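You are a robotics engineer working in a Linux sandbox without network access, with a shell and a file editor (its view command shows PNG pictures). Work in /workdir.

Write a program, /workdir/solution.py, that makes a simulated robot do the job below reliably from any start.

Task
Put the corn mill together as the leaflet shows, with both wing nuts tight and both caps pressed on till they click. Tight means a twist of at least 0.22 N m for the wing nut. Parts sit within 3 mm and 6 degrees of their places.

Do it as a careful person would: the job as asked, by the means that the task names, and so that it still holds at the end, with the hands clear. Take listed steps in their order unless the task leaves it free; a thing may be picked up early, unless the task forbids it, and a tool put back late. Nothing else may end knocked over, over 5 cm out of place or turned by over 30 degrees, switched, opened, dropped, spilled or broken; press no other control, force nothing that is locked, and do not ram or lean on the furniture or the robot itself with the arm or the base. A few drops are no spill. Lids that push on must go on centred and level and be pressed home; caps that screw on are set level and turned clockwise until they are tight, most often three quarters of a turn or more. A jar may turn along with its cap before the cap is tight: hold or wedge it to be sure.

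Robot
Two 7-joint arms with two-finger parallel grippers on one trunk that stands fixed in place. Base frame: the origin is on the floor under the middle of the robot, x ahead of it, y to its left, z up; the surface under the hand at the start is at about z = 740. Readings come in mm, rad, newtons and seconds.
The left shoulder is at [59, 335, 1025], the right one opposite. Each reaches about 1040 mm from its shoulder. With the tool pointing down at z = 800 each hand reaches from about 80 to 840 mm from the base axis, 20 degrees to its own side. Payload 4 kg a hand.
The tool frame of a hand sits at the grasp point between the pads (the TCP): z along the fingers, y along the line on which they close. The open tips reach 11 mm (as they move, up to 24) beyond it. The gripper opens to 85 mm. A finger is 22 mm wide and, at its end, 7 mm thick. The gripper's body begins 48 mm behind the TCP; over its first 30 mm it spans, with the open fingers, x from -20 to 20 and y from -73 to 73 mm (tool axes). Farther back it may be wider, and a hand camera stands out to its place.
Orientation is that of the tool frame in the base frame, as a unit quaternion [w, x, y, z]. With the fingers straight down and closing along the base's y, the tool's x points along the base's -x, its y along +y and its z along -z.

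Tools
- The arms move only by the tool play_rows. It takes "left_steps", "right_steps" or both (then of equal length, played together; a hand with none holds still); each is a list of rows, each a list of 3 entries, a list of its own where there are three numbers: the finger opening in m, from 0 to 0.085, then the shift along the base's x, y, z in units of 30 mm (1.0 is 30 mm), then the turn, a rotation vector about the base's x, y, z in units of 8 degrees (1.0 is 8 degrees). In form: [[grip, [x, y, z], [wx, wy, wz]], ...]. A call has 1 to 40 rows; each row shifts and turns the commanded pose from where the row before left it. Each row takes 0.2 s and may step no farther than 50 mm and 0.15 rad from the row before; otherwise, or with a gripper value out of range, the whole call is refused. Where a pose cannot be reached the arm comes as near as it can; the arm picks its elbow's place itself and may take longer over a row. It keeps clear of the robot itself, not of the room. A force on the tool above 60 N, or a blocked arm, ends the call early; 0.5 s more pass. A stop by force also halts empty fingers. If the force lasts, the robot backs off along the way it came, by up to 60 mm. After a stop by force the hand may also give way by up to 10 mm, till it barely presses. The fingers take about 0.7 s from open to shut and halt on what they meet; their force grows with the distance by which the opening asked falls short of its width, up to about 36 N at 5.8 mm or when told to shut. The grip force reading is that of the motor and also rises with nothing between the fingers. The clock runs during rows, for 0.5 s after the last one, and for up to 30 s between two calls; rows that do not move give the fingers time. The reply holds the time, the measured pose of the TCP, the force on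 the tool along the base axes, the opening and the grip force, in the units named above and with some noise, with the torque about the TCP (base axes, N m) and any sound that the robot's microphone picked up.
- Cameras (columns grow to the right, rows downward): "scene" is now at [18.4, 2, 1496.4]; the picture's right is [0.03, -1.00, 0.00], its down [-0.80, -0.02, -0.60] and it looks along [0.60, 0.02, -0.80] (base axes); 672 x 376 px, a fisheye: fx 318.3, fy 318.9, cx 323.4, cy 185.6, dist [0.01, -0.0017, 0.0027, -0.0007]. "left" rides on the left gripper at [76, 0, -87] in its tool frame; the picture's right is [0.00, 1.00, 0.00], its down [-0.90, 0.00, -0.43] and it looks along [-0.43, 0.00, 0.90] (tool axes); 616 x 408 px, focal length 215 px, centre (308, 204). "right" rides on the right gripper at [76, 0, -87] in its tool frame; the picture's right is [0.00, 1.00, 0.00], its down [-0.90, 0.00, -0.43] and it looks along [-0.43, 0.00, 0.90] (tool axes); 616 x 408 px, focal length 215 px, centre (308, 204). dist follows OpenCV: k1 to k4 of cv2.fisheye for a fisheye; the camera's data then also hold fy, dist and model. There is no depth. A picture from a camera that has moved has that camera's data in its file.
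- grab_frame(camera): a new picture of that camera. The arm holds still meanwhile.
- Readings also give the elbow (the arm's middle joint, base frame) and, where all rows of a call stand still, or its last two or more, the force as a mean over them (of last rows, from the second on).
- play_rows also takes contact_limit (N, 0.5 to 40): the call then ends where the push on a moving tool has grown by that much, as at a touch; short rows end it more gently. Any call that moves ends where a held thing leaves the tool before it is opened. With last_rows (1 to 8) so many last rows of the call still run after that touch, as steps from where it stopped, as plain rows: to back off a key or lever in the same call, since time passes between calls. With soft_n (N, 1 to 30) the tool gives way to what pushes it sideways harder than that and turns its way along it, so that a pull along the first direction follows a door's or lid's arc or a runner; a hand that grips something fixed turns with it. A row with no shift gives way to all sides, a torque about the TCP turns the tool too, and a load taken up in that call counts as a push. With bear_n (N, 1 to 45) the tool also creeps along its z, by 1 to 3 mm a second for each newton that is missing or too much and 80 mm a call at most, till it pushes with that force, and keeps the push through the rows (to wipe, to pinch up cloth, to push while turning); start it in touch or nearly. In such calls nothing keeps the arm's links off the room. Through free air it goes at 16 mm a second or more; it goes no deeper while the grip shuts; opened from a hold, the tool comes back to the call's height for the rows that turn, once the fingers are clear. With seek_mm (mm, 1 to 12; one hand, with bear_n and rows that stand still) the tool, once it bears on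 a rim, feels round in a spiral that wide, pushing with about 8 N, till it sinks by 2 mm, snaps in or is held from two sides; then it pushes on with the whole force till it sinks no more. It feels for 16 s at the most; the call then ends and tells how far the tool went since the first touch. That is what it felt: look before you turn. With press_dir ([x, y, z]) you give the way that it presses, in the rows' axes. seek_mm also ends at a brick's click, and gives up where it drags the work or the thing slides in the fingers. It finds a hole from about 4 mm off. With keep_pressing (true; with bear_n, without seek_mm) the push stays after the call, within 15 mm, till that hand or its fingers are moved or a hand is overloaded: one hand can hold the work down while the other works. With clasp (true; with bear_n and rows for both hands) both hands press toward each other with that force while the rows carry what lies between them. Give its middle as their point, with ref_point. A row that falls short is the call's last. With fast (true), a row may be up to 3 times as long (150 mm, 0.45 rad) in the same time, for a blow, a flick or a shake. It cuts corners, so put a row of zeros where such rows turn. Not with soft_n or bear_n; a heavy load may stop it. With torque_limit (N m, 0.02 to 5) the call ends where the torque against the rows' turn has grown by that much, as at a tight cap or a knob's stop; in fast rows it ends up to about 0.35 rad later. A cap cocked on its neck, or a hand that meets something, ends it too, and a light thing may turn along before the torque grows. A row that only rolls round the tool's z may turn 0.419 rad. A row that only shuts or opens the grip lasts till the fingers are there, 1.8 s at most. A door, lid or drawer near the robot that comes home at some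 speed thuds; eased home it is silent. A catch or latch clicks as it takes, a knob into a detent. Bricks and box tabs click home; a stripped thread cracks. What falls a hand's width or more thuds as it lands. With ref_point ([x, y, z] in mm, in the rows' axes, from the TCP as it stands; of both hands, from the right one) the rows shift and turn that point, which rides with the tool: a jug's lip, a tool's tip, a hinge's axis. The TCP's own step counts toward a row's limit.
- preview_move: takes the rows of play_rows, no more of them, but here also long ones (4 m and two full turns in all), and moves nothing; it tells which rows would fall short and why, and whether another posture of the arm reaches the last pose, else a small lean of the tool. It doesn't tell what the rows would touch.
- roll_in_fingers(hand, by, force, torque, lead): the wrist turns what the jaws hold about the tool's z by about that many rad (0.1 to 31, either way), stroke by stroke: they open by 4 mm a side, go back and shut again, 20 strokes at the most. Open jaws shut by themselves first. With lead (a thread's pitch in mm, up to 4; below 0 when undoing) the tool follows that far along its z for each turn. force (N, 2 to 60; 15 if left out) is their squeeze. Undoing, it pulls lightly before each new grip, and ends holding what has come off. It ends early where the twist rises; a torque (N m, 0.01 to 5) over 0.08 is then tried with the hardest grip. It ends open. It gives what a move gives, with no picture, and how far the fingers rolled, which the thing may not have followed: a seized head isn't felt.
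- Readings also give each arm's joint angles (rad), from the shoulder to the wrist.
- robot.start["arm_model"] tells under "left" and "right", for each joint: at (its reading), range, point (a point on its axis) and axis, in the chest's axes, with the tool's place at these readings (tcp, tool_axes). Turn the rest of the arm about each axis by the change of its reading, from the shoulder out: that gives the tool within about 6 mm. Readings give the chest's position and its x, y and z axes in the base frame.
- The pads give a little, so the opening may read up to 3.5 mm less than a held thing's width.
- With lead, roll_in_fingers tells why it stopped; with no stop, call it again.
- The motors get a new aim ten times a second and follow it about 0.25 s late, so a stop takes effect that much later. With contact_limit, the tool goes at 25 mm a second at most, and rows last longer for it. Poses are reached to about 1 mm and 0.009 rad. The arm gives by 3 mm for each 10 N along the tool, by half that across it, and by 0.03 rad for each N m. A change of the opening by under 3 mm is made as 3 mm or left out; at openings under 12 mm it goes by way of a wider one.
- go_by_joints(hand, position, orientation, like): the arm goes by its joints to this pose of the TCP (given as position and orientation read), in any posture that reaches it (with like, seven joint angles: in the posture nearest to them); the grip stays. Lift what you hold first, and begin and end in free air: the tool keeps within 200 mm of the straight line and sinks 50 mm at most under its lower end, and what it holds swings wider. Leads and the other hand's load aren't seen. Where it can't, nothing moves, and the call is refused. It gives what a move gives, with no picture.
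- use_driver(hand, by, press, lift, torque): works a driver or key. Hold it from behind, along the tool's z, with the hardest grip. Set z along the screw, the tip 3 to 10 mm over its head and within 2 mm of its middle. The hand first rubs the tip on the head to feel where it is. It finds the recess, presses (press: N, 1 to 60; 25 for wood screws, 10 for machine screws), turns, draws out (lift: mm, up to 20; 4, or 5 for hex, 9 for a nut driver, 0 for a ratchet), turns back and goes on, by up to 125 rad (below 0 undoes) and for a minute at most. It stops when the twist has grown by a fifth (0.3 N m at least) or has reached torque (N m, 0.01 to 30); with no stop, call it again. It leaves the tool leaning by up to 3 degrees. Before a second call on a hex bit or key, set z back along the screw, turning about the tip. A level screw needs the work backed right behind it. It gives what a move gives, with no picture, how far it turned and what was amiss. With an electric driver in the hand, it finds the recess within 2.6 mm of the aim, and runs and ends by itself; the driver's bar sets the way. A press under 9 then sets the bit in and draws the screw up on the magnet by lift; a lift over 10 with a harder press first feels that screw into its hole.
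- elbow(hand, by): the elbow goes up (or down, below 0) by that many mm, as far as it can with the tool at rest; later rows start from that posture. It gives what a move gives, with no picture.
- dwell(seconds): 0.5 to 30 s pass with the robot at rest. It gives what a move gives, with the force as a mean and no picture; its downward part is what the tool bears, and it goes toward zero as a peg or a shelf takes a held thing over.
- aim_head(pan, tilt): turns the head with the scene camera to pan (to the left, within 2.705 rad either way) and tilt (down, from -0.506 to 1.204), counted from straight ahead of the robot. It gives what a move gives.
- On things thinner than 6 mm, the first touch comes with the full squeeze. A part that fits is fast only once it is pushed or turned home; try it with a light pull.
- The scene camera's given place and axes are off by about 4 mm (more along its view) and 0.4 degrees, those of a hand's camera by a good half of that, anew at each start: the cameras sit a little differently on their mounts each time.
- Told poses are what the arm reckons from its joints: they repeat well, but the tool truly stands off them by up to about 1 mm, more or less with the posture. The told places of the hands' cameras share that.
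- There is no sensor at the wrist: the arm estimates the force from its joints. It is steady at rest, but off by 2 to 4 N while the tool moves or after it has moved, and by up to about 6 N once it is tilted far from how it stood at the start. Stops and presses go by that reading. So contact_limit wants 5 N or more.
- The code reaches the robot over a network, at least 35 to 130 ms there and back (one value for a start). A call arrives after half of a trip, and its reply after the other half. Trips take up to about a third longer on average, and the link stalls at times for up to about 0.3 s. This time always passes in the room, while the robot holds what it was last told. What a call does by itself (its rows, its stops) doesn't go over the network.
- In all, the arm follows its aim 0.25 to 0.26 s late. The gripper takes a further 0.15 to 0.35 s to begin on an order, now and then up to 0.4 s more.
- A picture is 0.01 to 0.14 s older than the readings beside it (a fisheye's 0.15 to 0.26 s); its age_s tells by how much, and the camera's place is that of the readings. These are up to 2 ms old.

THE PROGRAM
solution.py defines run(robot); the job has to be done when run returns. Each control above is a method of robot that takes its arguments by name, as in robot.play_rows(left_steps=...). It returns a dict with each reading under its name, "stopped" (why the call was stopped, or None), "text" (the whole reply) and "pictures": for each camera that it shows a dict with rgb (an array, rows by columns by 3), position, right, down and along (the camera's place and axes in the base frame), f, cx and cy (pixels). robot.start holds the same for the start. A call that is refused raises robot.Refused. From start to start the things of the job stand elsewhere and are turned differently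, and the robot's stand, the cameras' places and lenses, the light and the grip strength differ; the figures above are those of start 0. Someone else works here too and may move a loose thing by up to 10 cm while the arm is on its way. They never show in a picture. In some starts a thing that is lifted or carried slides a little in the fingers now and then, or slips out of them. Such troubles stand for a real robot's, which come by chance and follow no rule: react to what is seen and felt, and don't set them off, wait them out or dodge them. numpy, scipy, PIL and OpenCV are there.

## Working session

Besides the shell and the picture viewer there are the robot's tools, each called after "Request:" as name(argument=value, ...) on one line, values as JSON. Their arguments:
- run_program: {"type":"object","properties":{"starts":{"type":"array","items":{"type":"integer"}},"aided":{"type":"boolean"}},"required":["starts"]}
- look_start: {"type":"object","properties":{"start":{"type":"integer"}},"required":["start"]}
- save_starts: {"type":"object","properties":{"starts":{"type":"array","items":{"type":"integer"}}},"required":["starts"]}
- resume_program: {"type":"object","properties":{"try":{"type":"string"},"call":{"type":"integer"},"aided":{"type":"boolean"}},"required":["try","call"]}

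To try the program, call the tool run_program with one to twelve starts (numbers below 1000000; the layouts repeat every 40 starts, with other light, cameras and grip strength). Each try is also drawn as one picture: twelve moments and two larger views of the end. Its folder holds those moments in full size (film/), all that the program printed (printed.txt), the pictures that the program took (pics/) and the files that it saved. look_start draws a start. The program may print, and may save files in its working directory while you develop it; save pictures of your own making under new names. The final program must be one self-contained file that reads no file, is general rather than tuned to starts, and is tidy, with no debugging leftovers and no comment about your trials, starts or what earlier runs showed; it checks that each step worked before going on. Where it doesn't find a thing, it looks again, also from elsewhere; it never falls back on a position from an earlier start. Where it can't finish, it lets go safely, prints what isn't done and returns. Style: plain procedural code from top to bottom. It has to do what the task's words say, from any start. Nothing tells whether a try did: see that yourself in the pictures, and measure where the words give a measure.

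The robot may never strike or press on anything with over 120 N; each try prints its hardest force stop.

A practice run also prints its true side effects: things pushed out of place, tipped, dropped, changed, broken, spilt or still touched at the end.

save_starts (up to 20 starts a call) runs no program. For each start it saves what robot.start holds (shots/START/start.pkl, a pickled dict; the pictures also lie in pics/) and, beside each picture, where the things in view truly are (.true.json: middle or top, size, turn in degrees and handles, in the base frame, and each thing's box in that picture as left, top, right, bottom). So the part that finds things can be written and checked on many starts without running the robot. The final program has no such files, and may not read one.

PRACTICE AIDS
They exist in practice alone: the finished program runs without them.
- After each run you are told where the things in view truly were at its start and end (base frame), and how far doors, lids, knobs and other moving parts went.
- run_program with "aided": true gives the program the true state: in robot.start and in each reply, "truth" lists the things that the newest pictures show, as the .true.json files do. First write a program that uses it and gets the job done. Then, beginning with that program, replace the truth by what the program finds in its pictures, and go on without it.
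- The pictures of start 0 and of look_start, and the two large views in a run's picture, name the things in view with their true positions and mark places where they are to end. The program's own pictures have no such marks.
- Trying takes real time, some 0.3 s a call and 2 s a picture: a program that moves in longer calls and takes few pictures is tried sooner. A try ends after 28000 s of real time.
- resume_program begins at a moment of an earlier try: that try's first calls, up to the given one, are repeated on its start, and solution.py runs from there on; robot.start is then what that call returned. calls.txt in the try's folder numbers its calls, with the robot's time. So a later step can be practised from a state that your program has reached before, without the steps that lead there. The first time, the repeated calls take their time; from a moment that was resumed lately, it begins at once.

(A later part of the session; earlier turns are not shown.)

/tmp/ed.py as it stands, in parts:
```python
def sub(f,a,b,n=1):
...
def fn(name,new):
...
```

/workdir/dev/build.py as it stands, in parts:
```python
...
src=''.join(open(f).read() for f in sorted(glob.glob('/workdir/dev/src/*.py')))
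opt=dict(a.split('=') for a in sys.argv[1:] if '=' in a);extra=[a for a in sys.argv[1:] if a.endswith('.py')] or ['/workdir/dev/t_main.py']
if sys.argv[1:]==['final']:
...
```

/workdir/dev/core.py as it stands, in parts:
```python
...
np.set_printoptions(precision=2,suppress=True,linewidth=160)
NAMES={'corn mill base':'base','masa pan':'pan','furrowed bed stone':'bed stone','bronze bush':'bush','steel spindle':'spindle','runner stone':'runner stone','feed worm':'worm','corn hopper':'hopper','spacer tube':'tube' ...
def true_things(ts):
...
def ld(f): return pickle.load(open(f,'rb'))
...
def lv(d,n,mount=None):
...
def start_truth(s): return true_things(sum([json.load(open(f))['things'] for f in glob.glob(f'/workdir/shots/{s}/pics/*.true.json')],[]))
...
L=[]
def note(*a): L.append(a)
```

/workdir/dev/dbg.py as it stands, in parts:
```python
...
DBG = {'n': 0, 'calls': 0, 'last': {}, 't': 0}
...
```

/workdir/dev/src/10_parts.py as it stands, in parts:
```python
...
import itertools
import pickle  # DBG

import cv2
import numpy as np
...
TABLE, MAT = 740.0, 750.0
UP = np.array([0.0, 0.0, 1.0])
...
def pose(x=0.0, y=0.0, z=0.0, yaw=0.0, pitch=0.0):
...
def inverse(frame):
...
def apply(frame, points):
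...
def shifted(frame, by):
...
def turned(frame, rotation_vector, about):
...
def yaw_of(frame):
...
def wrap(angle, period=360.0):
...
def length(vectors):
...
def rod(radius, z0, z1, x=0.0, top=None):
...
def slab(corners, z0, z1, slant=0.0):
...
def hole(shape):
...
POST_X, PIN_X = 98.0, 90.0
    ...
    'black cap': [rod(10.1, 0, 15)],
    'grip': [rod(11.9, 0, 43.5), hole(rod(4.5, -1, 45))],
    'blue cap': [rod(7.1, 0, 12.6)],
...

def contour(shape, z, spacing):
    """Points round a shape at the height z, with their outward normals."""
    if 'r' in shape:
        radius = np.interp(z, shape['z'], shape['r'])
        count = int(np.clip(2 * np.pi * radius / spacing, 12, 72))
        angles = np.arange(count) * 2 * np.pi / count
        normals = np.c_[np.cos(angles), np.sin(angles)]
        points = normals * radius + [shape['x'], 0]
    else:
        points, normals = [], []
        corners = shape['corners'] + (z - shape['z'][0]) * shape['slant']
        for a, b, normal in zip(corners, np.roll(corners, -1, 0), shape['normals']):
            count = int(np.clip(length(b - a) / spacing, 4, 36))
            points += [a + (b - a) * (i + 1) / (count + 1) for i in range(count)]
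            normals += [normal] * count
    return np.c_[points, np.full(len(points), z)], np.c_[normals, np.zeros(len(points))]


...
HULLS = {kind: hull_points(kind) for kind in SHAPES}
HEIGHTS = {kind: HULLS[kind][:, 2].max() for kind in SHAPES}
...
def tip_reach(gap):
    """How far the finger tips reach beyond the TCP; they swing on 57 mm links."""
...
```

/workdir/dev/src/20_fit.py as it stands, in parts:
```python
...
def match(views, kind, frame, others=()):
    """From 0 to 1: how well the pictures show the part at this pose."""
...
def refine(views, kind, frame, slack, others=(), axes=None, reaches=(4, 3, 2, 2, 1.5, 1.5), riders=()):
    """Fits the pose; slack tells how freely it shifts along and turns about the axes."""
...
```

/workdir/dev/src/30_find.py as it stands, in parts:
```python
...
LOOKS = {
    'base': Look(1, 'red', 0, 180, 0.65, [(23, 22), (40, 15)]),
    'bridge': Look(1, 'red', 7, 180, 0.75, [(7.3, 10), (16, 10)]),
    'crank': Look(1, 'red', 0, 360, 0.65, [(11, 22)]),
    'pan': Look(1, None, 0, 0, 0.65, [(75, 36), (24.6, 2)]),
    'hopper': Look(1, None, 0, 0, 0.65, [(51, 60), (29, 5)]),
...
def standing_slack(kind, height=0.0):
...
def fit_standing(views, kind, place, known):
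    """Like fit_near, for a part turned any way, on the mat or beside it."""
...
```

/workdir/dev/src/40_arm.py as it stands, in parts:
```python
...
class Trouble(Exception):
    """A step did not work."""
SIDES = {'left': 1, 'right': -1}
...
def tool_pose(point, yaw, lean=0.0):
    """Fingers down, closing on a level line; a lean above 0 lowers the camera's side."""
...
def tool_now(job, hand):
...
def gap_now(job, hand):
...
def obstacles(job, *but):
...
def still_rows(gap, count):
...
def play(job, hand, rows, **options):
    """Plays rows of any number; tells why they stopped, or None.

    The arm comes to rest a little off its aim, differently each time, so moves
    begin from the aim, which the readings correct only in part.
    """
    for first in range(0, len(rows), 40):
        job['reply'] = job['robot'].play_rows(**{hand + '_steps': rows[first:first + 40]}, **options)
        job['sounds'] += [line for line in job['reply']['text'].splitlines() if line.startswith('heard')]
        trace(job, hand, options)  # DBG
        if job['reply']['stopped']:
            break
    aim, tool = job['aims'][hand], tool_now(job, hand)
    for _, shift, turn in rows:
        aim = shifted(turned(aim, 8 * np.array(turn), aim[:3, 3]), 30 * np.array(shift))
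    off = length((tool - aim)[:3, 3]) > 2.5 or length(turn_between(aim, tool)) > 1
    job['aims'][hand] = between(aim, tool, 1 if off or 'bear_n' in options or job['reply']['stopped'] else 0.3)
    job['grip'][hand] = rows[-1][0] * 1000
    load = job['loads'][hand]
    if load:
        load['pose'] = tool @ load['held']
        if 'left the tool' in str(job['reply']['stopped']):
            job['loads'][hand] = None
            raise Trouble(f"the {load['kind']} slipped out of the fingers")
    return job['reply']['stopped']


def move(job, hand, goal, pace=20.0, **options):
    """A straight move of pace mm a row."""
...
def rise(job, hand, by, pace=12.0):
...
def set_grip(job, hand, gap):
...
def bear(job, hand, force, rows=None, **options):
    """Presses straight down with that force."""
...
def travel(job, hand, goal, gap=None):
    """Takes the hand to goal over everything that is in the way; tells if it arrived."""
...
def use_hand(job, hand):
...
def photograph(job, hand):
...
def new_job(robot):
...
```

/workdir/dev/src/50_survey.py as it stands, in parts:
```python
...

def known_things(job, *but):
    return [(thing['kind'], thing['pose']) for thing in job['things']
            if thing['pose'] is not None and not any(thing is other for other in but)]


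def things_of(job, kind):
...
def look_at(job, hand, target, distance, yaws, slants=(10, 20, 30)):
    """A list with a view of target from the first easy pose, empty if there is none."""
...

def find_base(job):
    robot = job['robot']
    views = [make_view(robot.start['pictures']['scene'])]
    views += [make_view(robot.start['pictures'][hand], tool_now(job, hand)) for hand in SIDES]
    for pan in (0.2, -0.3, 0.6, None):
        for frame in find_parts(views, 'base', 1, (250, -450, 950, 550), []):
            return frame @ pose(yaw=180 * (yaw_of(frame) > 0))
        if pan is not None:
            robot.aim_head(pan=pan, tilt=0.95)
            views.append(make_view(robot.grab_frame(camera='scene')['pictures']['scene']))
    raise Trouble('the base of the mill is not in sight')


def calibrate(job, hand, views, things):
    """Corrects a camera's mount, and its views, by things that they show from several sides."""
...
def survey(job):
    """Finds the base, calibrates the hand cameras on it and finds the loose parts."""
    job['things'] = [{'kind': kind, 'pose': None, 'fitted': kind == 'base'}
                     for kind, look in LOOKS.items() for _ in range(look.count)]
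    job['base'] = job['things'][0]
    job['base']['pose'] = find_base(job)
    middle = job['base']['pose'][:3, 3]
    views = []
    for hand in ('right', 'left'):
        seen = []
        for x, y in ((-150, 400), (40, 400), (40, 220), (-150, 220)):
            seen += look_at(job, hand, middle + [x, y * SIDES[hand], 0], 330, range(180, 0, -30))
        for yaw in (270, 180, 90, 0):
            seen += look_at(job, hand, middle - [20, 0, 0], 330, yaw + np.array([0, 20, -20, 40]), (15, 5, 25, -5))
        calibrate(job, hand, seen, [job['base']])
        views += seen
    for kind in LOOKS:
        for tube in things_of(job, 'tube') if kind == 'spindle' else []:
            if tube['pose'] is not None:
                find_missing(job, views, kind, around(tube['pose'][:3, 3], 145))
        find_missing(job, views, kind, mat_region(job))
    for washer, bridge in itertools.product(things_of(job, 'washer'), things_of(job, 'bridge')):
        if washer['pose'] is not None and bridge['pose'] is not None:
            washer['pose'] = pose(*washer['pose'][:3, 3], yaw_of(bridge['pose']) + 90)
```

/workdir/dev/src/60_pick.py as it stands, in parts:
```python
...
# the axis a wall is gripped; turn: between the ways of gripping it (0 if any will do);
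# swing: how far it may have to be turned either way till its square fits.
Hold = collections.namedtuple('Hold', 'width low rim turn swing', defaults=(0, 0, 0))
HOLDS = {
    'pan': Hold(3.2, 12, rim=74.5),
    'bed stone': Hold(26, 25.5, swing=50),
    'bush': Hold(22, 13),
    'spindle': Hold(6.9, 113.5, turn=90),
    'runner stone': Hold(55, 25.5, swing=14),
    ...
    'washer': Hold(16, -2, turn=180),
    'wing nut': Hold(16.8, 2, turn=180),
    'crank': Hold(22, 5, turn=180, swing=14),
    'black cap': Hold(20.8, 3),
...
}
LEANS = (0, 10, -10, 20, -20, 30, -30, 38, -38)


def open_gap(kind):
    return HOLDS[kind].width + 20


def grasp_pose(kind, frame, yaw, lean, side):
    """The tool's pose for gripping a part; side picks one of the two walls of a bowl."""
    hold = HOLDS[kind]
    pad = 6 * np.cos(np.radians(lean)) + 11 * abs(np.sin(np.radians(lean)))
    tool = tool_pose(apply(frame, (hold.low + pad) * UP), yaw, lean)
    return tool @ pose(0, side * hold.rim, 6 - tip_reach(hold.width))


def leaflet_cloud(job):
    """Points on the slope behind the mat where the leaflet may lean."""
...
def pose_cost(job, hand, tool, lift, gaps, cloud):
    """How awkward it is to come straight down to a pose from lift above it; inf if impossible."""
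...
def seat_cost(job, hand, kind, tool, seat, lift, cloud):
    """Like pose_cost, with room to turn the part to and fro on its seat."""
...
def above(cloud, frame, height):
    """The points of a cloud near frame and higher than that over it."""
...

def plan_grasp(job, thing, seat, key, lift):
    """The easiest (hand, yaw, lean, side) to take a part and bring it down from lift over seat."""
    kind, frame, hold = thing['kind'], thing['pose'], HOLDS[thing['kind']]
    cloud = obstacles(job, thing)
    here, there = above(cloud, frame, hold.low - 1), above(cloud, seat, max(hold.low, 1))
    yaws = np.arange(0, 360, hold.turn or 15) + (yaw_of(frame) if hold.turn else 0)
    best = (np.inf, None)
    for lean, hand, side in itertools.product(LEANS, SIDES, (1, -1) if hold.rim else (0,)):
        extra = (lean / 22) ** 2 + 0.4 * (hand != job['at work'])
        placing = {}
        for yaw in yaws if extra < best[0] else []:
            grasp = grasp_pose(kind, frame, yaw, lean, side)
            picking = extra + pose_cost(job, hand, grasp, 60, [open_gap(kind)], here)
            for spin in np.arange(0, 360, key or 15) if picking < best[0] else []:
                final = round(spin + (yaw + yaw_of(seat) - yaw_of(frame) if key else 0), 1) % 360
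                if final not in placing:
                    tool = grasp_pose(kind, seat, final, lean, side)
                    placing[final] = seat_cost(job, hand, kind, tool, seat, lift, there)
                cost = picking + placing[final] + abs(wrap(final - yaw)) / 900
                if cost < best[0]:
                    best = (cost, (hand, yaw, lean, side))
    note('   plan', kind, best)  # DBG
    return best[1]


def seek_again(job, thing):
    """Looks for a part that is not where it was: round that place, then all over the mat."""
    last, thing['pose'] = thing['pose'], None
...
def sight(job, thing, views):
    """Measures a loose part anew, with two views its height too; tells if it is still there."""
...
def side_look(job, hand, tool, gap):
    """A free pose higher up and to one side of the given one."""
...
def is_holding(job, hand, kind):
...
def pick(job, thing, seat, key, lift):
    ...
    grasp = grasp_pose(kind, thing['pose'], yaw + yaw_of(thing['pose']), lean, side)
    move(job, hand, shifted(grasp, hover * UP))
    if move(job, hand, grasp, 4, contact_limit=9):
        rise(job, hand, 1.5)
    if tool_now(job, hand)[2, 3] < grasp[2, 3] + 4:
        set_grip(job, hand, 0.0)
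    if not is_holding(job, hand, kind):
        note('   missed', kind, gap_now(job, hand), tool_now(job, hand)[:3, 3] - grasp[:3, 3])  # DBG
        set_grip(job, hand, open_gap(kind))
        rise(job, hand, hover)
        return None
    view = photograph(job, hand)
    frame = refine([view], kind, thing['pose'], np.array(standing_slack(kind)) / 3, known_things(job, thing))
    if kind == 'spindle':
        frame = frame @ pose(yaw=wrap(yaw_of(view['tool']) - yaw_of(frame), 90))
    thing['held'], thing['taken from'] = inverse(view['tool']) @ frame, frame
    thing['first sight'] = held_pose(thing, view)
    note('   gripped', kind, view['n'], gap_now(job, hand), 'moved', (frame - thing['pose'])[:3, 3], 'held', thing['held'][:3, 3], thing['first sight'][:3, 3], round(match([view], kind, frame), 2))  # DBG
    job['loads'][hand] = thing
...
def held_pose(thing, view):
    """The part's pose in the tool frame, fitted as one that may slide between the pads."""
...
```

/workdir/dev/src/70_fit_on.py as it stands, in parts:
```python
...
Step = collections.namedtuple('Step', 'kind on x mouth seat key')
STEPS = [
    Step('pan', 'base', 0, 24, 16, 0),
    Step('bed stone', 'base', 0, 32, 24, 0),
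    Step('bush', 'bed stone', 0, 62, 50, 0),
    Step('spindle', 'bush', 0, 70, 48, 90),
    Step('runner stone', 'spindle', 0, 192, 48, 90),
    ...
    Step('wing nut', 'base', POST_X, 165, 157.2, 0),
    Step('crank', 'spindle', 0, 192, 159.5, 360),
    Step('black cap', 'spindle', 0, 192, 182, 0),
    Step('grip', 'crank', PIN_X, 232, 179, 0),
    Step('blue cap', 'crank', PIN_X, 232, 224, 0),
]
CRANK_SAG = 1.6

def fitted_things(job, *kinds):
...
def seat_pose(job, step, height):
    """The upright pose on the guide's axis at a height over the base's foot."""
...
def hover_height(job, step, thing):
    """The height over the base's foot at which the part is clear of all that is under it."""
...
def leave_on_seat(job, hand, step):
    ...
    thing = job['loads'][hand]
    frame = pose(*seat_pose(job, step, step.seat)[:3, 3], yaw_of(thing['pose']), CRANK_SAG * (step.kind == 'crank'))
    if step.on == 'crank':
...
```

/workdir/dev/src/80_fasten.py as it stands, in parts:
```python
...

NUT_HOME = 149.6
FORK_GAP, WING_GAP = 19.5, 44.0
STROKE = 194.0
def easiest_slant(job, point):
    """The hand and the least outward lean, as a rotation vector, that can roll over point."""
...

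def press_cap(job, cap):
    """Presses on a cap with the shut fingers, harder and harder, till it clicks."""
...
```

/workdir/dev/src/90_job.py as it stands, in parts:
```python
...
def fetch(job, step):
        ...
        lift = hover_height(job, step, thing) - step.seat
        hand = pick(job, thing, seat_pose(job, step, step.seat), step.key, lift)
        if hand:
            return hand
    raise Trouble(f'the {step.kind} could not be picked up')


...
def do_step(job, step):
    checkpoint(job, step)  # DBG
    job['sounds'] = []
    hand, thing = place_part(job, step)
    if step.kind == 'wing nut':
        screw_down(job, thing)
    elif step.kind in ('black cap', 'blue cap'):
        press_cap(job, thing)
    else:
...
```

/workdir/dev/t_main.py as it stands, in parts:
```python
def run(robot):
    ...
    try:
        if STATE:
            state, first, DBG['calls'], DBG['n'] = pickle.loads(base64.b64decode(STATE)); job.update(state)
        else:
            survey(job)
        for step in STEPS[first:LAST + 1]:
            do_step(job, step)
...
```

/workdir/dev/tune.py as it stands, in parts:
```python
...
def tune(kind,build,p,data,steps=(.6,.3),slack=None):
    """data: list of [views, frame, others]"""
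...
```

View /tmp/m.png

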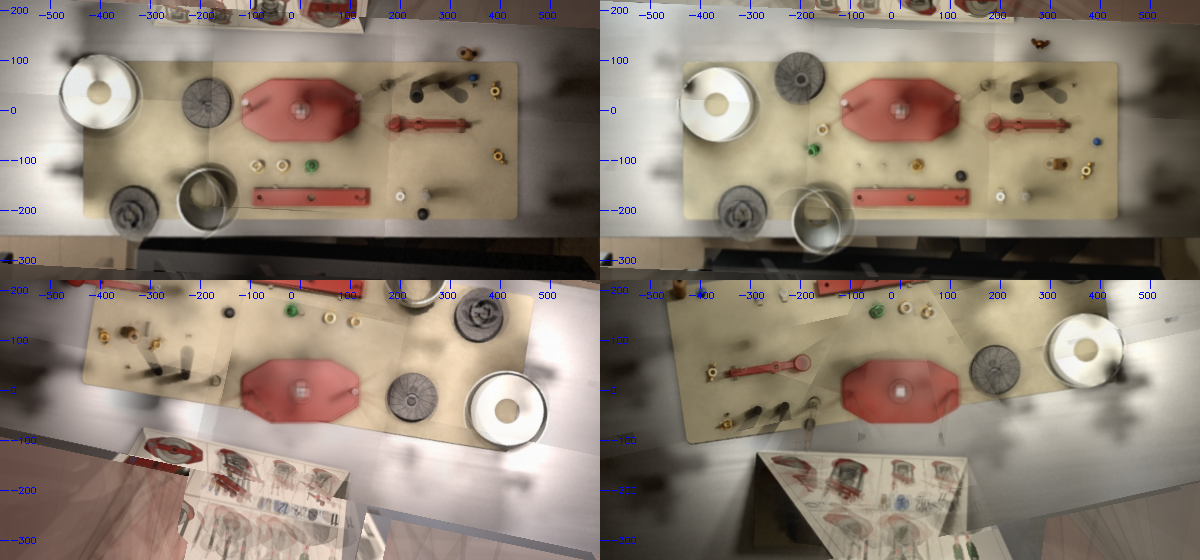

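```bash
cd /workdir/dev; export OMP_NUM_THREADS=1; cat > /tmp/a.py <<'E'
import sys;sys.path.insert(0,'/workdir/dev')
from tune import *
for s in range(20):
    T=start_truth(s);b=[f for k,f in T if k=='bridge']
    if not b: print(s,'none');continue
    m=b[0]@pose(-20,170,-7)
    print(s,round(yaw_of(m)),' '.join('%s(%d,%d,%d)'%(k[:3],*(inverse(m)@f)[:2,3].round(),round(yaw_of(inverse(m)@f))) for k,f in sorted(T,key=lambda t:t[0]) if k in('spindle','washer','base','crank','tube')))
d='/workdir/runs/017_start1'
def P(n,k): return [t for t in lv(d,n)['things'] if t['kind']==k][0]['pose']
f=P(156,'grip');V=[lv(d,n) for n in (154,155,156)]
for n in (157,158):
    v=lv(d,n);v['camera']=V[2]['camera'];v['tool']=V[2]['tool'];V.append(v)
def B(r,a,h,r2): return [rod(r,a,h),hole(rod(r2,-1,46))]
tune('grip',B,[11.9,0,43.5,4.5],[[V,f,[]]],(1,.5,.25))
E
python3 /tmp/a.py
```

```text
0 -86 bas(0,0,0) cra(235,-31,0) spi(170,50,0) tub(230,50,0) tub(285,49,0) was(199,-171,0) was(249,-171,0)
1 -96 bas(0,0,0) cra(234,-30,0) spi(170,50,0) tub(230,50,0) tub(284,51,0) was(200,-170,0) was(250,-170,0)
2 -85 bas(0,0,0) cra(235,-31,0) spi(171,50,0) tub(230,50,0) tub(285,50,0) was(200,-171,0) was(250,-171,0)
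3 -89 bas(0,-1,0) cra(234,-31,0) spi(170,49,0) tub(230,49,0) tub(285,49,0) was(200,-170,0) was(250,-171,0)
4 -87 bas(0,0,0) cra(234,-30,0) spi(170,50,0) tub(230,50,0) tub(285,49,0) was(200,-170,0) was(250,-170,0)
5 -90 bas(0,0,0) cra(417,-109,86) spi(170,50,0) tub(230,50,0) tub(285,50,0) was(200,-170,0) was(250,-170,0)
6 -88 bas(-1,0,0) cra(234,-29,0) spi(168,51,0) tub(228,51,0) tub(283,52,0) was(200,-169,0) was(250,-169,0)
7 -94 bas(1,0,0) cra(430,-44,-21) spi(171,49,0) tub(231,48,0) tub(286,48,0) was(201,-171,0) was(251,-172,0)
8 -87 bas(-1,42,-171) cra(425,-106,-179) spi(170,50,0) tub(230,50,0) tub(285,50,0) was(199,-169,0) was(249,-170,0)
9 -89 bas(1,-1,0) cra(235,-32,0) spi(171,48,0) tub(231,48,0) tub(286,48,0)
10 -97 bas(-1,0,0) cra(233,-29,0) spi(168,51,0) tub(229,51,0) tub(283,52,0) was(200,-169,0) was(250,-169,0)
11 -84 bas(0,0,0) cra(235,-30,0) spi(170,50,0) tub(230,50,0) tub(284,50,0) was(200,-170,0) was(250,-170,0)
12 -92 bas(-1,-1,0) cra(250,-31,-12) spi(169,50,0) tub(229,50,0) tub(284,50,0) was(200,-170,0) was(250,-170,0)
13 -92 bas(15,31,-175) cra(235,-30,0) spi(170,49,0) tub(230,50,0) tub(285,50,0) was(200,-170,0) was(250,-170,0)
14 -96 bas(1,0,0) cra(236,-31,0) spi(171,50,0) tub(231,49,0) tub(286,49,0) was(200,-170,0) was(250,-171,0)
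15 -85 bas(0,0,0) cra(235,-30,0) spi(170,51,0) tub(230,51,0) tub(285,51,0) was(201,-170,0) was(251,-169,0)
16 -88 bas(1,0,0) cra(236,-31,0) spi(172,49,0) tub(232,49,0) tub(287,49,0) was(200,-171,0) was(250,-171,0)
17 -95 bas(0,0,0) cra(234,-30,0) spi(169,50,0) tub(230,50,0) tub(285,50,0) was(200,-170,0) was(250,-170,0)
18 -87 bas(1,0,0) cra(222,-16,-26) spi(172,49,0) tub(232,49,0) tub(287,48,0) was(200,-171,0) was(250,-171,0)
19 -94 bas(-5,52,172) cra(234,-29,0) spi(169,51,0) tub(229,51,0) tub(284,51,0) was(199,-169,0) was(249,-169,0)
grip 0.659 [11.9  5.  43.5  3.5]
grip 0.657 [11.9  5.  43.5  3.5]
grip 0.694 [11.9   5.   43.75  3.5 ]
```

```bash
cd /workdir/dev; cat > /tmp/a.py <<'E'
from ed import *
sub('10',"'grip': [rod(11.9, 0, 43.5), hole(rod(4.5, -1, 45))]","'grip': [rod(11.9, 5, 43.8), rod(8, 0, 5), hole(rod(4.2, -1, 45))]")
sub('70',"""    Step('crank', 'spindle', 0, 192, 159.5, 360),
    Step('black cap', 'spindle', 0, 192, 182, 0),
    Step('grip', 'crank', PIN_X, 232, 179, 0),
    Step('blue cap', 'crank', PIN_X, 232, 224, 0),
]
CRANK_SAG = 1.6""","""    Step('crank', 'spindle', 0, 192, 160, 360),
    Step('black cap', 'spindle', 0, 192, 182, 0),
    Step('grip', 'crank', PIN_X, 236, 182, 0),
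    Step('blue cap', 'crank', PIN_X, 236, 226, 0),
]""")
sub('70',", CRANK_SAG * (step.kind == 'crank'))",")")
sub('50',"""    for washer, bridge in itertools.product(things_of(job, 'washer'), things_of(job, 'bridge')):
        if washer['pose'] is not None and bridge['pose'] is not None:
            washer['pose'] = pose(*washer['pose'][:3, 3], yaw_of(bridge['pose']) + 90)
""","""    bridge = things_of(job, 'bridge')[0]['pose']
    job['mat'] = job['base']['pose'] if bridge is None else bridge @ inverse(BRIDGE_RAILS)
""")
sub('50',"""def known_things(""","""# The mat's own shape and, on it, the rails that carry the bridge.
MAT_SHAPE = slab([(434, -217), (434, 98), (-434, 98), (-434, -217)], TABLE - MAT, 0)
BRIDGE_RAILS = pose(20, -170, 7)


def known_things(""")
fn('grasp_pose','''
def grasp_pose(kind, frame, yaw, lean, side):
    """The tool's pose for gripping a part; side picks a bowl's wall, or an edge of the pads."""
    hold = HOLDS[kind]
    pad = 6 * np.cos(np.radians(lean)) + 11 * abs(np.sin(np.radians(lean)))
    aside = side * pose(yaw=yaw)[:3, :3] @ ([0, hold.rim, 0] if hold.rim else [6, 0, 0])
    tool = tool_pose(apply(frame, (hold.low + pad) * UP) + aside, yaw, lean)
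    return tool @ pose(z=6 - tip_reach(hold.width))
''')
fn('plan_grasp','''
def plan_grasp(job, thing, seat, key, lift):
    """The easiest (hand, yaw, lean, side) to take a part and bring it down from lift over seat."""
    kind, frame, hold = thing['kind'], thing['pose'], HOLDS[thing['kind']]
    cloud = np.vstack([obstacles(job, thing), apply(job['mat'], contour(MAT_SHAPE, 0, 3, 300)[0])])
    here, there = above(cloud, frame, max(hold.low - 1, 1)), above(cloud, seat, max(hold.low, 1))
    yaws = np.arange(0, 360, hold.turn or 15) + (yaw_of(frame) if LOOKS[kind].period else yaw_of(job['mat']) + 90)
    sides = (1, -1) if hold.rim else (0, 1, -1) if frame[2, 3] < MAT - 5 else (0,)
    best = (np.inf, None)
    for lean, hand, side in itertools.product(LEANS, SIDES, sides):
        extra = (lean / 22) ** 2 + 0.4 * (hand != job['at work']) + 2 * abs(side)
        placing = {}
        for yaw in yaws if extra < best[0] else []:
            grasp = grasp_pose(kind, frame, yaw, lean, side)
            picking = extra + pose_cost(job, hand, grasp, 60, [hold.width, open_gap(kind)], here)
            picking += 5 * sum(abs(wrap(yaw - failed, 180)) < 40 for failed in thing['failed yaws'])
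            for spin in np.arange(0, 360, key or 15) if picking < best[0] else []:
                final = round(spin + (yaw + yaw_of(seat) - yaw_of(frame) if key else 0), 1) % 360
                if final not in placing:
                    tool = grasp_pose(kind, seat, final, lean, side)
                    placing[final] = seat_cost(job, hand, kind, tool, seat, lift, there)
                cost = picking + placing[final] + abs(wrap(final - yaw)) / 900
                if cost < best[0]:
                    best = (cost, (hand, yaw, lean, side))
    note('   plan', kind, best)  # DBG
    return best[1]
''')
sub('50',"'fitted': kind == 'base'}","'fitted': kind == 'base', 'failed yaws': []}")
sub('10',"def contour(shape, z, spacing):","def contour(shape, z, spacing, most=36):")
sub('10',"spacing, 12, 72))","spacing, 12, 2 * most))")
sub('10',"spacing, 4, 36))","spacing, 4, most))")
sub('60',"""        set_grip(job, hand, open_gap(kind))
        rise(job, hand, hover)
""","""        thing['failed yaws'].append(yaw_of(grasp))
        set_grip(job, hand, open_gap(kind))
        rise(job, hand, hover)
""")
sub('t_main.py',"job.update(state)\n","job.update(state)\n            job.setdefault('mat', pose(504, 4, 750, -96))\n            for t in job['things']: t.setdefault('failed yaws', [])\n")
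E
python3 /tmp/a.py; python3 build.py from=017_start1:18
```

```text
resume 017_start1 call 588
1662 lines
```

Request:
resume_program(try="017_start1", call=588, aided=true)

```text
start 1: the program ran to its end; ended at 1312 s after 30 calls; force stops 0; side effects: none; picture: runs/018_start1/film.png
truly, at the start (base frame, mm): corn mill base middle [504.0, 4.0, 832.0], turned -96.0 degrees; masa pan middle [536.0, 395.0, 768.0], turned 77.0 degrees; furrowed bed stone middle [559.0, 210.0, 769.0], turned -60.0 degrees; bronze bush middle [403.0, 100.0, 760.0], turned -96.0 degrees; bronze bush middle [398.0, 50.0, 760.0], turned -96.0 degrees; steel spindle middle [536.0, -170.0, 822.0], turned -96.0 degrees; runner stone middle [366.0, 332.0, 769.0], turned 81.0 degrees; feed worm middle [392.0, -4.0, 765.0], turned -96.0 degrees; corn hopper middle [404.0, 206.0, 780.0], turned -96.0 degrees; spacer tube middle [530.0, -230.0, 811.0], turned -96.0 degrees; spacer tube middle [525.0, -284.0, 811.0], turned -96.0 degrees; bridge bar middle [333.0, 2.0, 762.0], turned -96.0 degrees; washer middle [314.0, -177.0, 758.0], turned -96.0 degrees; washer middle [309.0, -227.0, 758.0], turned -96.0 degrees; crank arm middle [448.0, -244.0, 788.0], turned -96.0 degrees; wooden crank grip middle [320.0, -336.0, 772.0], turned 177.0 degrees
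truly, at the end (base frame, mm): corn mill base middle [504.0, 5.0, 832.0], turned -96.0 degrees; masa pan middle [504.0, 5.0, 784.0], turned 78.0 degrees; furrowed bed stone middle [504.0, 5.0, 793.0], turned -94.0 degrees; bronze bush middle [504.0, 4.0, 896.0], turned -113.0 degrees; runner stone middle [503.0, 5.0, 817.0], turned 175.0 degrees; feed worm middle [504.0, 5.0, 853.0], turned 85.0 degrees; corn hopper middle [503.0, 5.0, 852.0], turned -88.0 degrees; spacer tube middle [494.0, -93.0, 827.0], turned -101.0 degrees; spacer tube middle [513.0, 103.0, 827.0], turned -101.0 degrees; bridge bar middle [504.0, 4.0, 893.0], turned -96.0 degrees; crank arm middle [503.0, -15.0, 947.0], turned -93.0 degrees; wooden crank grip middle [500.0, -86.0, 952.0], turned -115.0 degrees; wing nut middle [494.0, -93.0, 909.0], turned -75.0 degrees; wing nut middle [514.0, 102.0, 909.0], turned 108.0 degrees; black spindle cap middle [504.0, 4.0, 940.0], turned -165.0 degrees; blue grip cap middle [500.0, -87.0, 983.0], turned 38.0 degrees
END
```

```bash
cd /workdir/dev; ./lg | head -75 | cut -c1-170
```

```text
== step 18 blue cap call 588 t 0
   plan blue cap (9.008 (right -6 0 1))
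   sight blue cap [161] 1.2 [0.84] <576.9 -343.6 740.0> [ 1.91 -0.49 0. ]
      free [-0.42 0.31 1.22]
   sight blue cap [161, 162] 1.15 [0.83 0.78] <576.9 -343.3 740.0> [0.04 0.25 0. ]
   gripped blue cap 163 14.8 moved [0.34 0.77 0. ] held [ 5.52 0.36 26.88] [ 5.3 0.4 26.92] 0.44
== step 18h blue cap call 597 t 1278
   load 165 slide 0.38 [-0.09 -0.12 -0.35] [-0. 0.01 -0. ] 0.49
   measured base 165 [-0.73 0.02 0. ] <503.9 4.4 750.0 yaw -95.9> 0.59
   measured crank 165 [0.58 1.41 1.21] <-1.4 0.0 159.4 yaw 1.7 tilt 0.5> 0.46
    #603 1292 r cont=9 [ 503.6 -85. 1002.2] yaw 8.1 F [-0.1 -1.9 1.8] Tz 0.09 gap 14.8 | STOP8: force
   lower 226 -> 225.3 [ 0.49 -0.96]
   measured base 167 [-0.08 -0.13 0. ] <503.9 4.3 750.0 yaw -96.0> 0.52
   measured crank 167 [ 0.18 0.2 -0.04] <-1.6 -0.2 159.4 yaw 2.0 tilt 0.5> 0.57
   measured blue cap 167 [0.82 0.86 0.01] <88.2 3.6 226.0 yaw 1.7 tilt 0.5> 0.68
    #610 1303 r cont=8 [ 497.8 -84. 1013.6] yaw -61.0 F [-0.7 -2.8 1.4] Tz 0.07 gap 0 | STOP10: force
    #612 1305 r bear=10 [ 499.2 -84. 1012.5] yaw -60.7 F [ 0.9 -6.2 9. ] Tz 0.05 gap 0 | 
   pressed 10 [ 0.9 -0.13 -1.79]
    #613 1306 r bear=16 [ 499.6 -84.1 1011.7] yaw -60.7 F [ 1.9 -5.5 16.6] Tz 0.05 gap 0 | 
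   pressed 16 [ 1.3 -0.23 -2.59]
    #614 1308 r bear=22 [ 500. -86.4 1008.3] yaw -60.9 F [-1. -8.2 19.8] Tz 0.02 gap 0 | heard: pop, snap
   pressed 22 [ 1.7 -2.53 -5.99]
    #616 1310 r bear=10 [ 499.4 -85.8 1009.3] yaw -60.7 F [ 0.2 -5.6 9.2] Tz 0.06 gap 0 | 
   pressed 10 [ 1.1 -1.93 -4.99]
    #617 1312 r  [ 498.5 -83.2 1030. ] yaw -60.7 F [-2. -1.3 -1.8] Tz -0.08 gap 0 | heard: snap
```

```bash
cd /workdir/dev; export OMP_NUM_THREADS=1; sed -i "s/'black spindle cap':'black cap'/'black spindle cap':'black cap','blue grip cap':'blue cap'/" core.py; cat > /tmp/a.py <<'E'
from ed import *
fn('press_cap','''
def clicks(job):
    """How many catches have been heard to take, less those heard to let go."""
    return sum(sound in ('snap', 'click') for sound in job['sounds']) - job['sounds'].count('pop')


def press_cap(job, cap, most=45):
    """Presses on a cap with the shut fingers, harder and harder till it clicks; tells the force."""
    top = apply(cap['pose'], (HEIGHTS[cap['kind']] + 2) * UP)
    hand, slant, yaw = easiest_slant(job, top)
    use_hand(job, hand)
    yaw += np.clip(wrap(yaw_of(job['aims'][hand]) - yaw), -90, 90)
    tool = turned(tool_pose(top + tip_reach(0) * UP, yaw), slant, top)
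    travel(job, hand, shifted(tool, 12 * UP))
    set_grip(job, hand, 0.0)
    heard = len(job['sounds'])
    move(job, hand, shifted(tool, -6 * UP), 2, contact_limit=8)
    for force in range(10, most + 1, 5):
        bear(job, hand, force, still_rows(0, 6))
        note('   pressed', force, (tool_now(job, hand) - tool)[:3, 3])  # DBG
        if {'snap', 'click'} & set(job['sounds'][heard:]):
            break
    rise(job, hand, 25, 3)
    photograph(job, hand)  # DBG
    return force


def snap_on(job, cap):
    """Presses a cap home; a push on the crank's pin may lever the cap on its hub loose again."""
    caps = fitted_things(job, *CAPS)
    cap['force'] = press_cap(job, cap, 15 if clicks(job) >= len(caps) else 45)
    for other in caps:
        if other is not cap and 'pop' in job['sounds']:
            press_cap(job, other, min(other['force'] + 5, 45))
    if clicks(job) < len(caps):
        raise Trouble(f"the {cap['kind']} does not click")
''')
sub('80',"NUT_HOME = 149.6\n","CAPS = ('black cap', 'blue cap')\nNUT_HOME = 149.6\n")
sub('90',"step.kind in ('black cap', 'blue cap'):\n        press_cap(job, thing)","step.kind in CAPS:\n        snap_on(job, thing)")
sub('90',"    job['sounds'] = []\n","    if step.kind == CAPS[0]:\n        job['sounds'] = []\n")
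sub('40',"""[line for line in job['reply']['text'].splitlines() if line.startswith('heard')]""","""re.findall(r'\\w+', ' '.join(re.findall('heard: (.*)', job['reply']['text'])))""")
sub('10',"import pickle  # DBG\n","import pickle  # DBG\nimport re\n")
sub('50',"""        seen = []
        for x, y in ((-150, 400), (40, 400), (40, 220), (-150, 220)):
            seen += look_at(job, hand, middle + [x, y * SIDES[hand], 0], 330, range(180, 0, -30))
        for yaw in (270, 180, 90, 0):
            seen += look_at(job, hand, middle - [20, 0, 0], 330, yaw + np.array([0, 20, -20, 40]), (15, 5, 25, -5))
        calibrate(job, hand, seen, [job['base']])
        views += seen
""","""        wide, close = [], []
        for x, y in ((-150, 400), (40, 400), (40, 220), (-150, 220)):
            wide += look_at(job, hand, middle + [x, y * SIDES[hand], 0], 330, range(180, 0, -30))
        for yaw in (270, 180, 90, 0):
            close += look_at(job, hand, middle - [20, 0, 0], 330, yaw + np.array([0, 20, -20, 40]), (15, 5, 25, -5))
        job['base']['pose'] = facing_robot(fit_standing(close, 'base', middle, [])[1])
        calibrate(job, hand, wide + close, [job['base']])
        note('  base in views', np.array([match([view], 'base', job['base']['pose']) for view in wide + close]))  # DBG
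        views += wide + close
""")
sub('50',"return frame @ pose(yaw=180 * (yaw_of(frame) > 0))","return facing_robot(frame)")
sub('50',"else bridge @ inverse","else facing_robot(bridge) @ inverse")
sub('50',"def find_base(job):",'''def facing_robot(frame):
    """Of a pose and its half turn, the one whose x points to the robot's right."""
    return frame @ pose(yaw=180 * (yaw_of(frame) > 0))


def find_base(job):''')
E
python3 /tmp/a.py; cat > t4.py <<'E'
from core import *
class R: pass
def sim_job(s):
    r=R();r.start=ld(f'/workdir/shots/{s}/start.pkl');job=new_job(r);T=start_truth(s)
    job['mat']=[f for k,f in T if k=='bridge'][0]@inverse(BRIDGE_RAILS)
    D={'wing nut':[(390,40),(390,-90)],'black cap':[(250,-205)],'blue cap':[(345,70)],'washer':[(200,-170),(250,-170)],'bush':[(-85,-110),(-35,-110)],'grip':[(360,-150)]}
    for k,l in LOOKS.items():
        fs=[f for kk,f in T if kk==k]+[job['mat']@pose(*p,l.raised) for p in D.get(k,[])]
        job['things']+=[dict(kind=k,pose=f,fitted=k=='base',**{'failed yaws':[]}) for f in fs[:l.count]]
    job['base']=job['things'][0];job['base']['pose']=facing_robot(job['base']['pose']);return job
if __name__=='__main__':
  for s in map(int,sys.argv[1:]):
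    job=sim_job(s);out=[];t0=time.time()
    for st in STEPS:
        t=[t for t in things_of(job,st.kind) if not t['fitted']][0]
        p=plan_grasp(job,t,seat_pose(job,st,st.seat),st.key,hover_height(job,st,t)-st.seat)
        if not p or L[-1][2][0]>5.5: out.append(st.kind[:5]+(':NONE' if not p else ':%s%d/%.0f'%(p[0][0],p[2],L[-1][2][0])))
        if p: job['at work']=p[0]
        t['pose']=seat_pose(job,st,st.seat);t['fitted']=True
        if st.kind in('wing nut',)+CAPS:
            try: out.append('%d'%length(easiest_slant(job,apply(t['pose'],15*UP))[1]))
            except Trouble: out.append('X')
    print(s,job['base']['pose'][:2,3],job['arms']['left']['shoulder'][2].round(),' '.join(out),round(time.time()-t0))
E
python3 t4.py 0 1 2 3 4 5 6 7 8 9 > /tmp/o1 & python3 t4.py 10 11 12 13 14 15 16 17 18 19 >/tmp/o2; wait; cat /tmp/o1 /tmp/o2
```

```text
0 [671.  63.] 1025.0 hoppe:l30/7 wing :NONE 0 1 crank:l-20/6 1 7 8
1 [504.   4.] 1025.0 hoppe:l30/7 0 0 0 0 12
2 [519. 127.] 1025.0 hoppe:r30/7 wing :r38/10 0 0 0 0 11
3 [642.  62.] 1025.0 hoppe:l30/7 0 wing :NONE 0 0 1 9
4 [463. 149.] 1025.0 hoppe:l30/7 0 0 0 0 12
5 [584.  99.] 1025.0 hoppe:l30/7 0 wing :NONE 0 0 0 11
6 [496.  91.] 1025.0 hoppe:r30/7 0 0 0 0 11
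7 [526.  87.] 1025.0 hoppe:r-30/7 0 0 0 0 12
8 [604. 162.] 1025.0 hoppe:r30/7 wing :r-30/6 0 wing :NONE 0 0 0 8
9 [483.  94.] 1025.0 hoppe:l30/7 0 0 0 0 11
10 [572.  56.] 1025.0 hoppe:l-30/7 0 0 0 0 10
11 [556. 190.] 1025.0 hoppe:l30/7 0 0 0 0 10
12 [499.  -9.] 1025.0 hoppe:r-30/7 0 wing :NONE 0 0 0 11
13 [606.  47.] 1025.0 hoppe:l-30/7 0 wing :r-30/7 0 0 0 9
14 [667.  54.] 1025.0 hoppe:l30/7 wing :r-30/6 0 wing :r30/8 0 1 3 8
15 [518. 102.] 1025.0 hoppe:l30/7 0 0 0 0 12
16 [580.  97.] 1025.0 hoppe:l30/7 wing :r20/6 0 0 0 0 11
17 [509.  40.] 1025.0 hoppe:l30/7 wing :NONE 0 0 0 0 11
18 [579.  61.] 1025.0 worm:l38/8 hoppe:l-30/7 0 0 0 0 10
19 [740.  79.] 1025.0 hoppe:l38/7 bridg:r38/7 wing :r-38/7 7 9 crank:NONE 9 15 6
```

```bash
cd /workdir/dev; export OMP_NUM_THREADS=1; cat > /tmp/a.py <<'E'
from ed import *
sub('60',"""# swing: how far it may have to be turned either way till its square fits.
Hold = collections.namedtuple('Hold', 'width low rim turn swing', defaults=(0, 0, 0))""","""# skew: how far off these ways the pads still meet its hub; swing: how far it may have to
# be turned either way till its square fits.
Hold = collections.namedtuple('Hold', 'width low rim turn skew swing', defaults=(0, 0, 0, 0))""")
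sub('60',"Hold(16.8, 2, turn=180)","Hold(16.8, 2, turn=180, skew=18)")
sub('60',"turn=180, swing=14)","turn=180, skew=14, swing=10)")
fn('open_gap','')
sub('60',"LEANS = (0, 10, -10, 20, -20, 30, -30, 38, -38)\n","""LEANS = (0, 10, -10, 20, -20, 30, -30, 38, -38)

# yaw: against the part's own; side: picks a bowl's wall, or an edge of the pads; gap: on the way in.
Grasp = collections.namedtuple('Grasp', 'hand yaw lean side gap')
""")
fn('grasp_pose','''
def grasp_pose(kind, frame, grasp):
    """The tool's pose for gripping a part that stands at frame."""
    hold, yaw, lean = HOLDS[kind], yaw_of(frame) + grasp.yaw, np.radians(grasp.lean)
    height = hold.low + 6 * np.cos(lean) + 11 * abs(np.sin(lean))
    aside = grasp.side * pose(yaw=yaw)[:3, :3] @ ([0, hold.rim, 0] if hold.rim else [6, 0, 0])
    return tool_pose(apply(frame, height * UP) + aside, yaw, grasp.lean) @ pose(z=6 - tip_reach(hold.width))


def grasps_of(job, thing):
    """All ways to grip a part, each with a cost of its own, the cheapest first."""
    hold, own = HOLDS[thing['kind']], yaw_of(thing['pose'])
    yaws = np.arange(0, 360, hold.turn or 15) + (0 if LOOKS[thing['kind']].period else yaw_of(job['mat']) + 90 - own)
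    sides = (1, -1) if hold.rim else (0,) if hold.turn or hold.swing else (0, 1, -1)
    ways = []
    for hand, yaw, skew, lean, side, margin in itertools.product(
            SIDES, yaws, {-hold.skew, 0, hold.skew}, LEANS, sides, (20, 8)):
        cost = (lean / 22) ** 2 + 0.4 * (hand != job['at work']) + 2 * abs(side) + abs(skew) / 10 + 20 / margin
        cost += 5 * sum(abs(wrap(own + yaw + skew - failed, 180)) < 40 for failed in thing['failed yaws'])
        ways.append((cost, Grasp(hand, yaw + skew, lean, side, hold.width + margin)))
    return sorted(ways)
''')
fn('plan_grasp','''
def plan_grasp(job, thing, seat, key, lift):
    """The easiest grasp with which to take a part and bring it down from lift over seat."""
    kind, frame, hold = thing['kind'], thing['pose'], HOLDS[thing['kind']]
    cloud = np.vstack([obstacles(job, thing), apply(job['mat'], contour(MAT_SHAPE, 0, 3, 300)[0])])
    here, there = above(cloud, frame, max(hold.low - 1, 1)), above(cloud, seat, max(hold.low, 1))
    if kind == 'crank':
        here = np.vstack([here, above(apply(frame, HULLS[kind]), frame, 25)])
    best, placing = (np.inf, None), {}
    for picking, grasp in grasps_of(job, thing):
        if picking >= best[0]:
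            break
        picking += pose_cost(job, grasp.hand, grasp_pose(kind, frame, grasp), 60, [hold.width, grasp.gap], here)
        for spin in range(0, 360, key or 15) if picking < best[0] else []:
            final = grasp._replace(yaw=round(spin + grasp.yaw * bool(key), 1) % 360, gap=0)
            if final not in placing:
                placing[final] = seat_cost(job, grasp.hand, kind, grasp_pose(kind, seat, final), seat, lift, there)
            turn = wrap(yaw_of(seat) + final.yaw - yaw_of(frame) - grasp.yaw)
            cost = picking + placing[final] + abs(turn) / 900
            if cost < best[0]:
                best = (cost, grasp)
    note('   plan', kind, best)  # DBG
    return best[1]
''')
fn('pick','''
def pick(job, thing, grasp):
    """Takes a part; tells if it has it, or if that has to be tried again."""
    kind, hand = thing['kind'], grasp.hand
    use_hand(job, hand)
    hover = HEIGHTS[kind] - HOLDS[kind].low + 14 if kind != 'crank' else 45
    views = []
    for _ in range(2):
        tool = shifted(grasp_pose(kind, thing['pose'], grasp), hover * UP)
        travel(job, hand, tool if views else side_look(job, hand, tool, grasp.gap), grasp.gap)
        views.append(photograph(job, hand))
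        if not sight(job, thing, views):
            seek_again(job, thing)
            return False
    tool = grasp_pose(kind, thing['pose'], grasp)
    move(job, hand, shifted(tool, hover * UP))
    if move(job, hand, tool, 4, contact_limit=9):
        rise(job, hand, 1.5)
    if tool_now(job, hand)[2, 3] < tool[2, 3] + 4:
        set_grip(job, hand, 0.0)
    if not is_holding(job, hand, kind):
        note('   missed', kind, gap_now(job, hand), tool_now(job, hand)[:3, 3] - tool[:3, 3])  # DBG
        thing['failed yaws'].append(yaw_of(tool))
        set_grip(job, hand, grasp.gap)
        rise(job, hand, hover)
        return False
    view = photograph(job, hand)
    frame = refine([view], kind, thing['pose'], np.array(standing_slack(kind)) / 3, known_things(job, thing))
    if kind == 'spindle':
        frame = frame @ pose(yaw=wrap(yaw_of(view['tool']) - yaw_of(frame), 90))
    thing['held'], thing['taken from'] = inverse(view['tool']) @ frame, frame
    thing['first sight'] = held_pose(thing, view)
    note('   gripped', kind, view['n'], gap_now(job, hand), 'moved', (frame - thing['pose'])[:3, 3], 'held', thing['held'][:3, 3], thing['first sight'][:3, 3], round(match([view], kind, frame), 2))  # DBG
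    job['loads'][hand] = thing
    rise(job, hand, 40, 8)
    return True
''')
sub('90',"""        hand = pick(job, thing, seat_pose(job, step, step.seat), step.key, lift)
        if hand:
            return hand
""","""        grasp = plan_grasp(job, thing, seat_pose(job, step, step.seat), step.key, lift)
        if grasp is None:
            raise Trouble(f'no hand can bring the {step.kind} to its place')
        if pick(job, thing, grasp):
            return grasp.hand
""")
sub('t4.py',"[job['mat']@pose(*p,l.raised) for p in D.get(k,[])]","[f for f in [job['mat']@pose(*p,l.raised) for p in D.get(k,[])+[(340,-190),(390,-190),(330,-100),(200,-100),(260,-100)]] if length(np.vstack([apply(g,HULLS[kk]) for kk,g in T+known_things(job)])[:,:2]-f[:2,3]).min()>28]")
E
python3 /tmp/a.py;python3 t4.py 0 1 2 3 4 5 6 7 8 9 > /tmp/o1 & python3 t4.py 10 11 12 13 14 15 16 17 18 19 >/tmp/o2; wait; cat /tmp/o1 /tmp/o2
```

```text
0 [671.  63.] 1025.0 runne:l30/6 worm:l-30/6 hoppe:l30/8 tube:l-30/6 wing :r-20/6 0 1 crank:l-20/8 1 7 21
1 [504.   4.] 1025.0 runne:l30/6 worm:l-30/6 hoppe:l30/8 0 wing :r30/6 0 0 0 27
2 [519. 127.] 1025.0 runne:l30/6 worm:r30/6 hoppe:r30/8 wing :r-20/9 0 0 0 0 25
3 [642.  62.] 1025.0 runne:l30/6 worm:l30/6 hoppe:l30/8 tube:l-30/6 0 0 crank:r-20/6 0 1 21
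4 [463. 149.] 1025.0 worm:l30/6 hoppe:l30/8 0 0 0 0 22
5 [584.  99.] 1025.0 runne:l30/6 worm:l30/6 hoppe:l-30/8 wing :r-20/6 0 0 0 0 23
6 [496.  91.] 1025.0 worm:r-30/6 hoppe:r30/8 0 0 0 0 21
7 [526.  87.] 1025.0 worm:r30/6 hoppe:r-30/8 0 wing :r10/6 0 0 0 28
8 [604. 162.] 1025.0 worm:r30/6 hoppe:r30/8 wing :r-30/7 0 wing :r-10/6 0 0 0 18
9 [483.  94.] 1025.0 worm:l30/6 hoppe:l30/8 wing :l-10/6 0 0 0 0 25
10 [572.  56.] 1025.0 runne:l30/6 worm:l-30/6 hoppe:l-30/8 0 0 0 0 23
11 [556. 190.] 1025.0 worm:l30/6 hoppe:l30/8 wing :l-20/6 0 0 0 0 27
12 [499.  -9.] 1025.0 worm:r-30/6 hoppe:r30/8 0 0 0 0 24
13 [606.  47.] 1025.0 runne:l30/6 worm:l-30/6 hoppe:l-30/8 wing :r20/6 0 wing :r-30/8 0 0 0 18
14 [667.  54.] 1025.0 runne:l30/6 worm:l30/6 hoppe:l30/8 tube:l-30/6 wing :r30/7 0 wing :r-10/9 0 crank:r-20/6 1 3 21
15 [518. 102.] 1025.0 worm:l30/6 hoppe:l30/8 0 0 0 0 23
16 [580.  97.] 1025.0 runne:l30/6 worm:l30/6 hoppe:l30/8 wing :r-20/7 0 0 0 0 23
17 [509.  40.] 1025.0 worm:l30/6 hoppe:l30/8 0 0 0 0 25
18 [579.  61.] 1025.0 runne:l30/6 worm:l20/8 hoppe:l-30/8 wing :r20/6 0 0 0 0 28
19 [740.  79.] 1025.0 worm:l30/6 hoppe:l-38/8 tube:l-30/6 bridg:r-38/8 washe:l-20/6 washe:l-20/6 wing :r-38/8 7 9 crank:r30/11 9 15 21
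```

```bash
cd /workdir/dev; python3 build.py
```

```text
1694 lines
```

Request:
run_program(starts=[0,2,3,4,5,7,8,9,10,12,13,19], aided=true)

```text
start 0: the simulator could not run this start; take another

start 2: the simulator could not run this start; take another

start 3: the simulator could not run this start; take another

start 4: the simulator could not run this start; take another

start 5: the simulator could not run this start; take another

start 7: the simulator could not run this start; take another

start 8: the simulator could not run this start; take another

start 9: the simulator could not run this start; take another

start 10: the simulator could not run this start; take another

start 12: the simulator could not run this start; take another

start 13: the simulator could not run this start; take another

start 19: the simulator could not run this start; take another
```

```bash
ls /workdir/runs | tail -14; ls /workdir/runs/019* | head; df -h /workdir | tail -1; du -sh /workdir/runs; free -g | head -2
```

```text
017_start1
018_start1
019_start0
019_start10
019_start12
019_start13
019_start19
019_start2
019_start3
019_start4
019_start5
019_start7
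019_start8
019_start9
/workdir/runs/019_start0:
log.txt
pics
printed.txt
solution.py
v001.pkl
v002.pkl
v003.pkl
v004.pkl
v005.pkl
/dev/vda        252G  2.0G   80G   3% /
602M	/workdir/runs
               total        used        free      shared  buff/cache   available
Mem:               3           0           3           0           0           3
```

```bash
cd /workdir/runs; for d in 019*; do echo "$d $(ls $d/v*.pkl | wc -l) $(grep '== step' $d/log.txt | tail -1) | $(tail -c 200 $d/printed.txt | tr '\n' ' ') $(stat -c %y $d/log.txt | cut -c12-19)"; done; ls -la --time-style=full-iso 019_start0 | head -12;  dmesg 2>/dev/null | tail -5
```

```text
019_start0 16  |  00:19:15
019_start10 16  |  00:06:49
019_start12 16  |  00:06:49
019_start13 16  |  00:19:18
019_start19 16  |  00:07:07
019_start2 16  |  00:19:16
019_start3 16  |  00:07:00
019_start4 16  |  00:07:07
019_start5 16  |  00:06:55
019_start7 16  |  00:19:17
019_start8 16  |  00:19:19
019_start9 16  |  00:19:20
total 5868
drwxr-xr-x  4 agent agent   4096 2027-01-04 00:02:25.836213338 +0000 .
drwxr-xr-x 33 agent agent   4096 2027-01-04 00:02:07.648212571 +0000 ..
drwxr-xr-x  2 agent agent   4096 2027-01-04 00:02:25.664213331 +0000 .link
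-rw-r--r--  1 agent agent   1734 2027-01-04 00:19:15.993568130 +0000 log.txt
drwxr-xr-x  2 agent agent   4096 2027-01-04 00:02:25.650445156 +0000 pics
-rw-r--r--  1 agent agent      0 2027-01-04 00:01:20.645698051 +0000 printed.txt
-rw-r--r--  1 agent agent  76509 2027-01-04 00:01:20.289039816 +0000 solution.py
-rw-r--r--  1 agent agent 354834 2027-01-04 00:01:34.206063871 +0000 v001.pkl
-rw-r--r--  1 agent agent 359412 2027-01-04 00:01:36.587681094 +0000 v002.pkl
-rw-r--r--  1 agent agent 388532 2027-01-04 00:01:38.701385856 +0000 v003.pkl
-rw-r--r--  1 agent agent 364361 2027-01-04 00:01:41.584714668 +0000 v004.pkl
```

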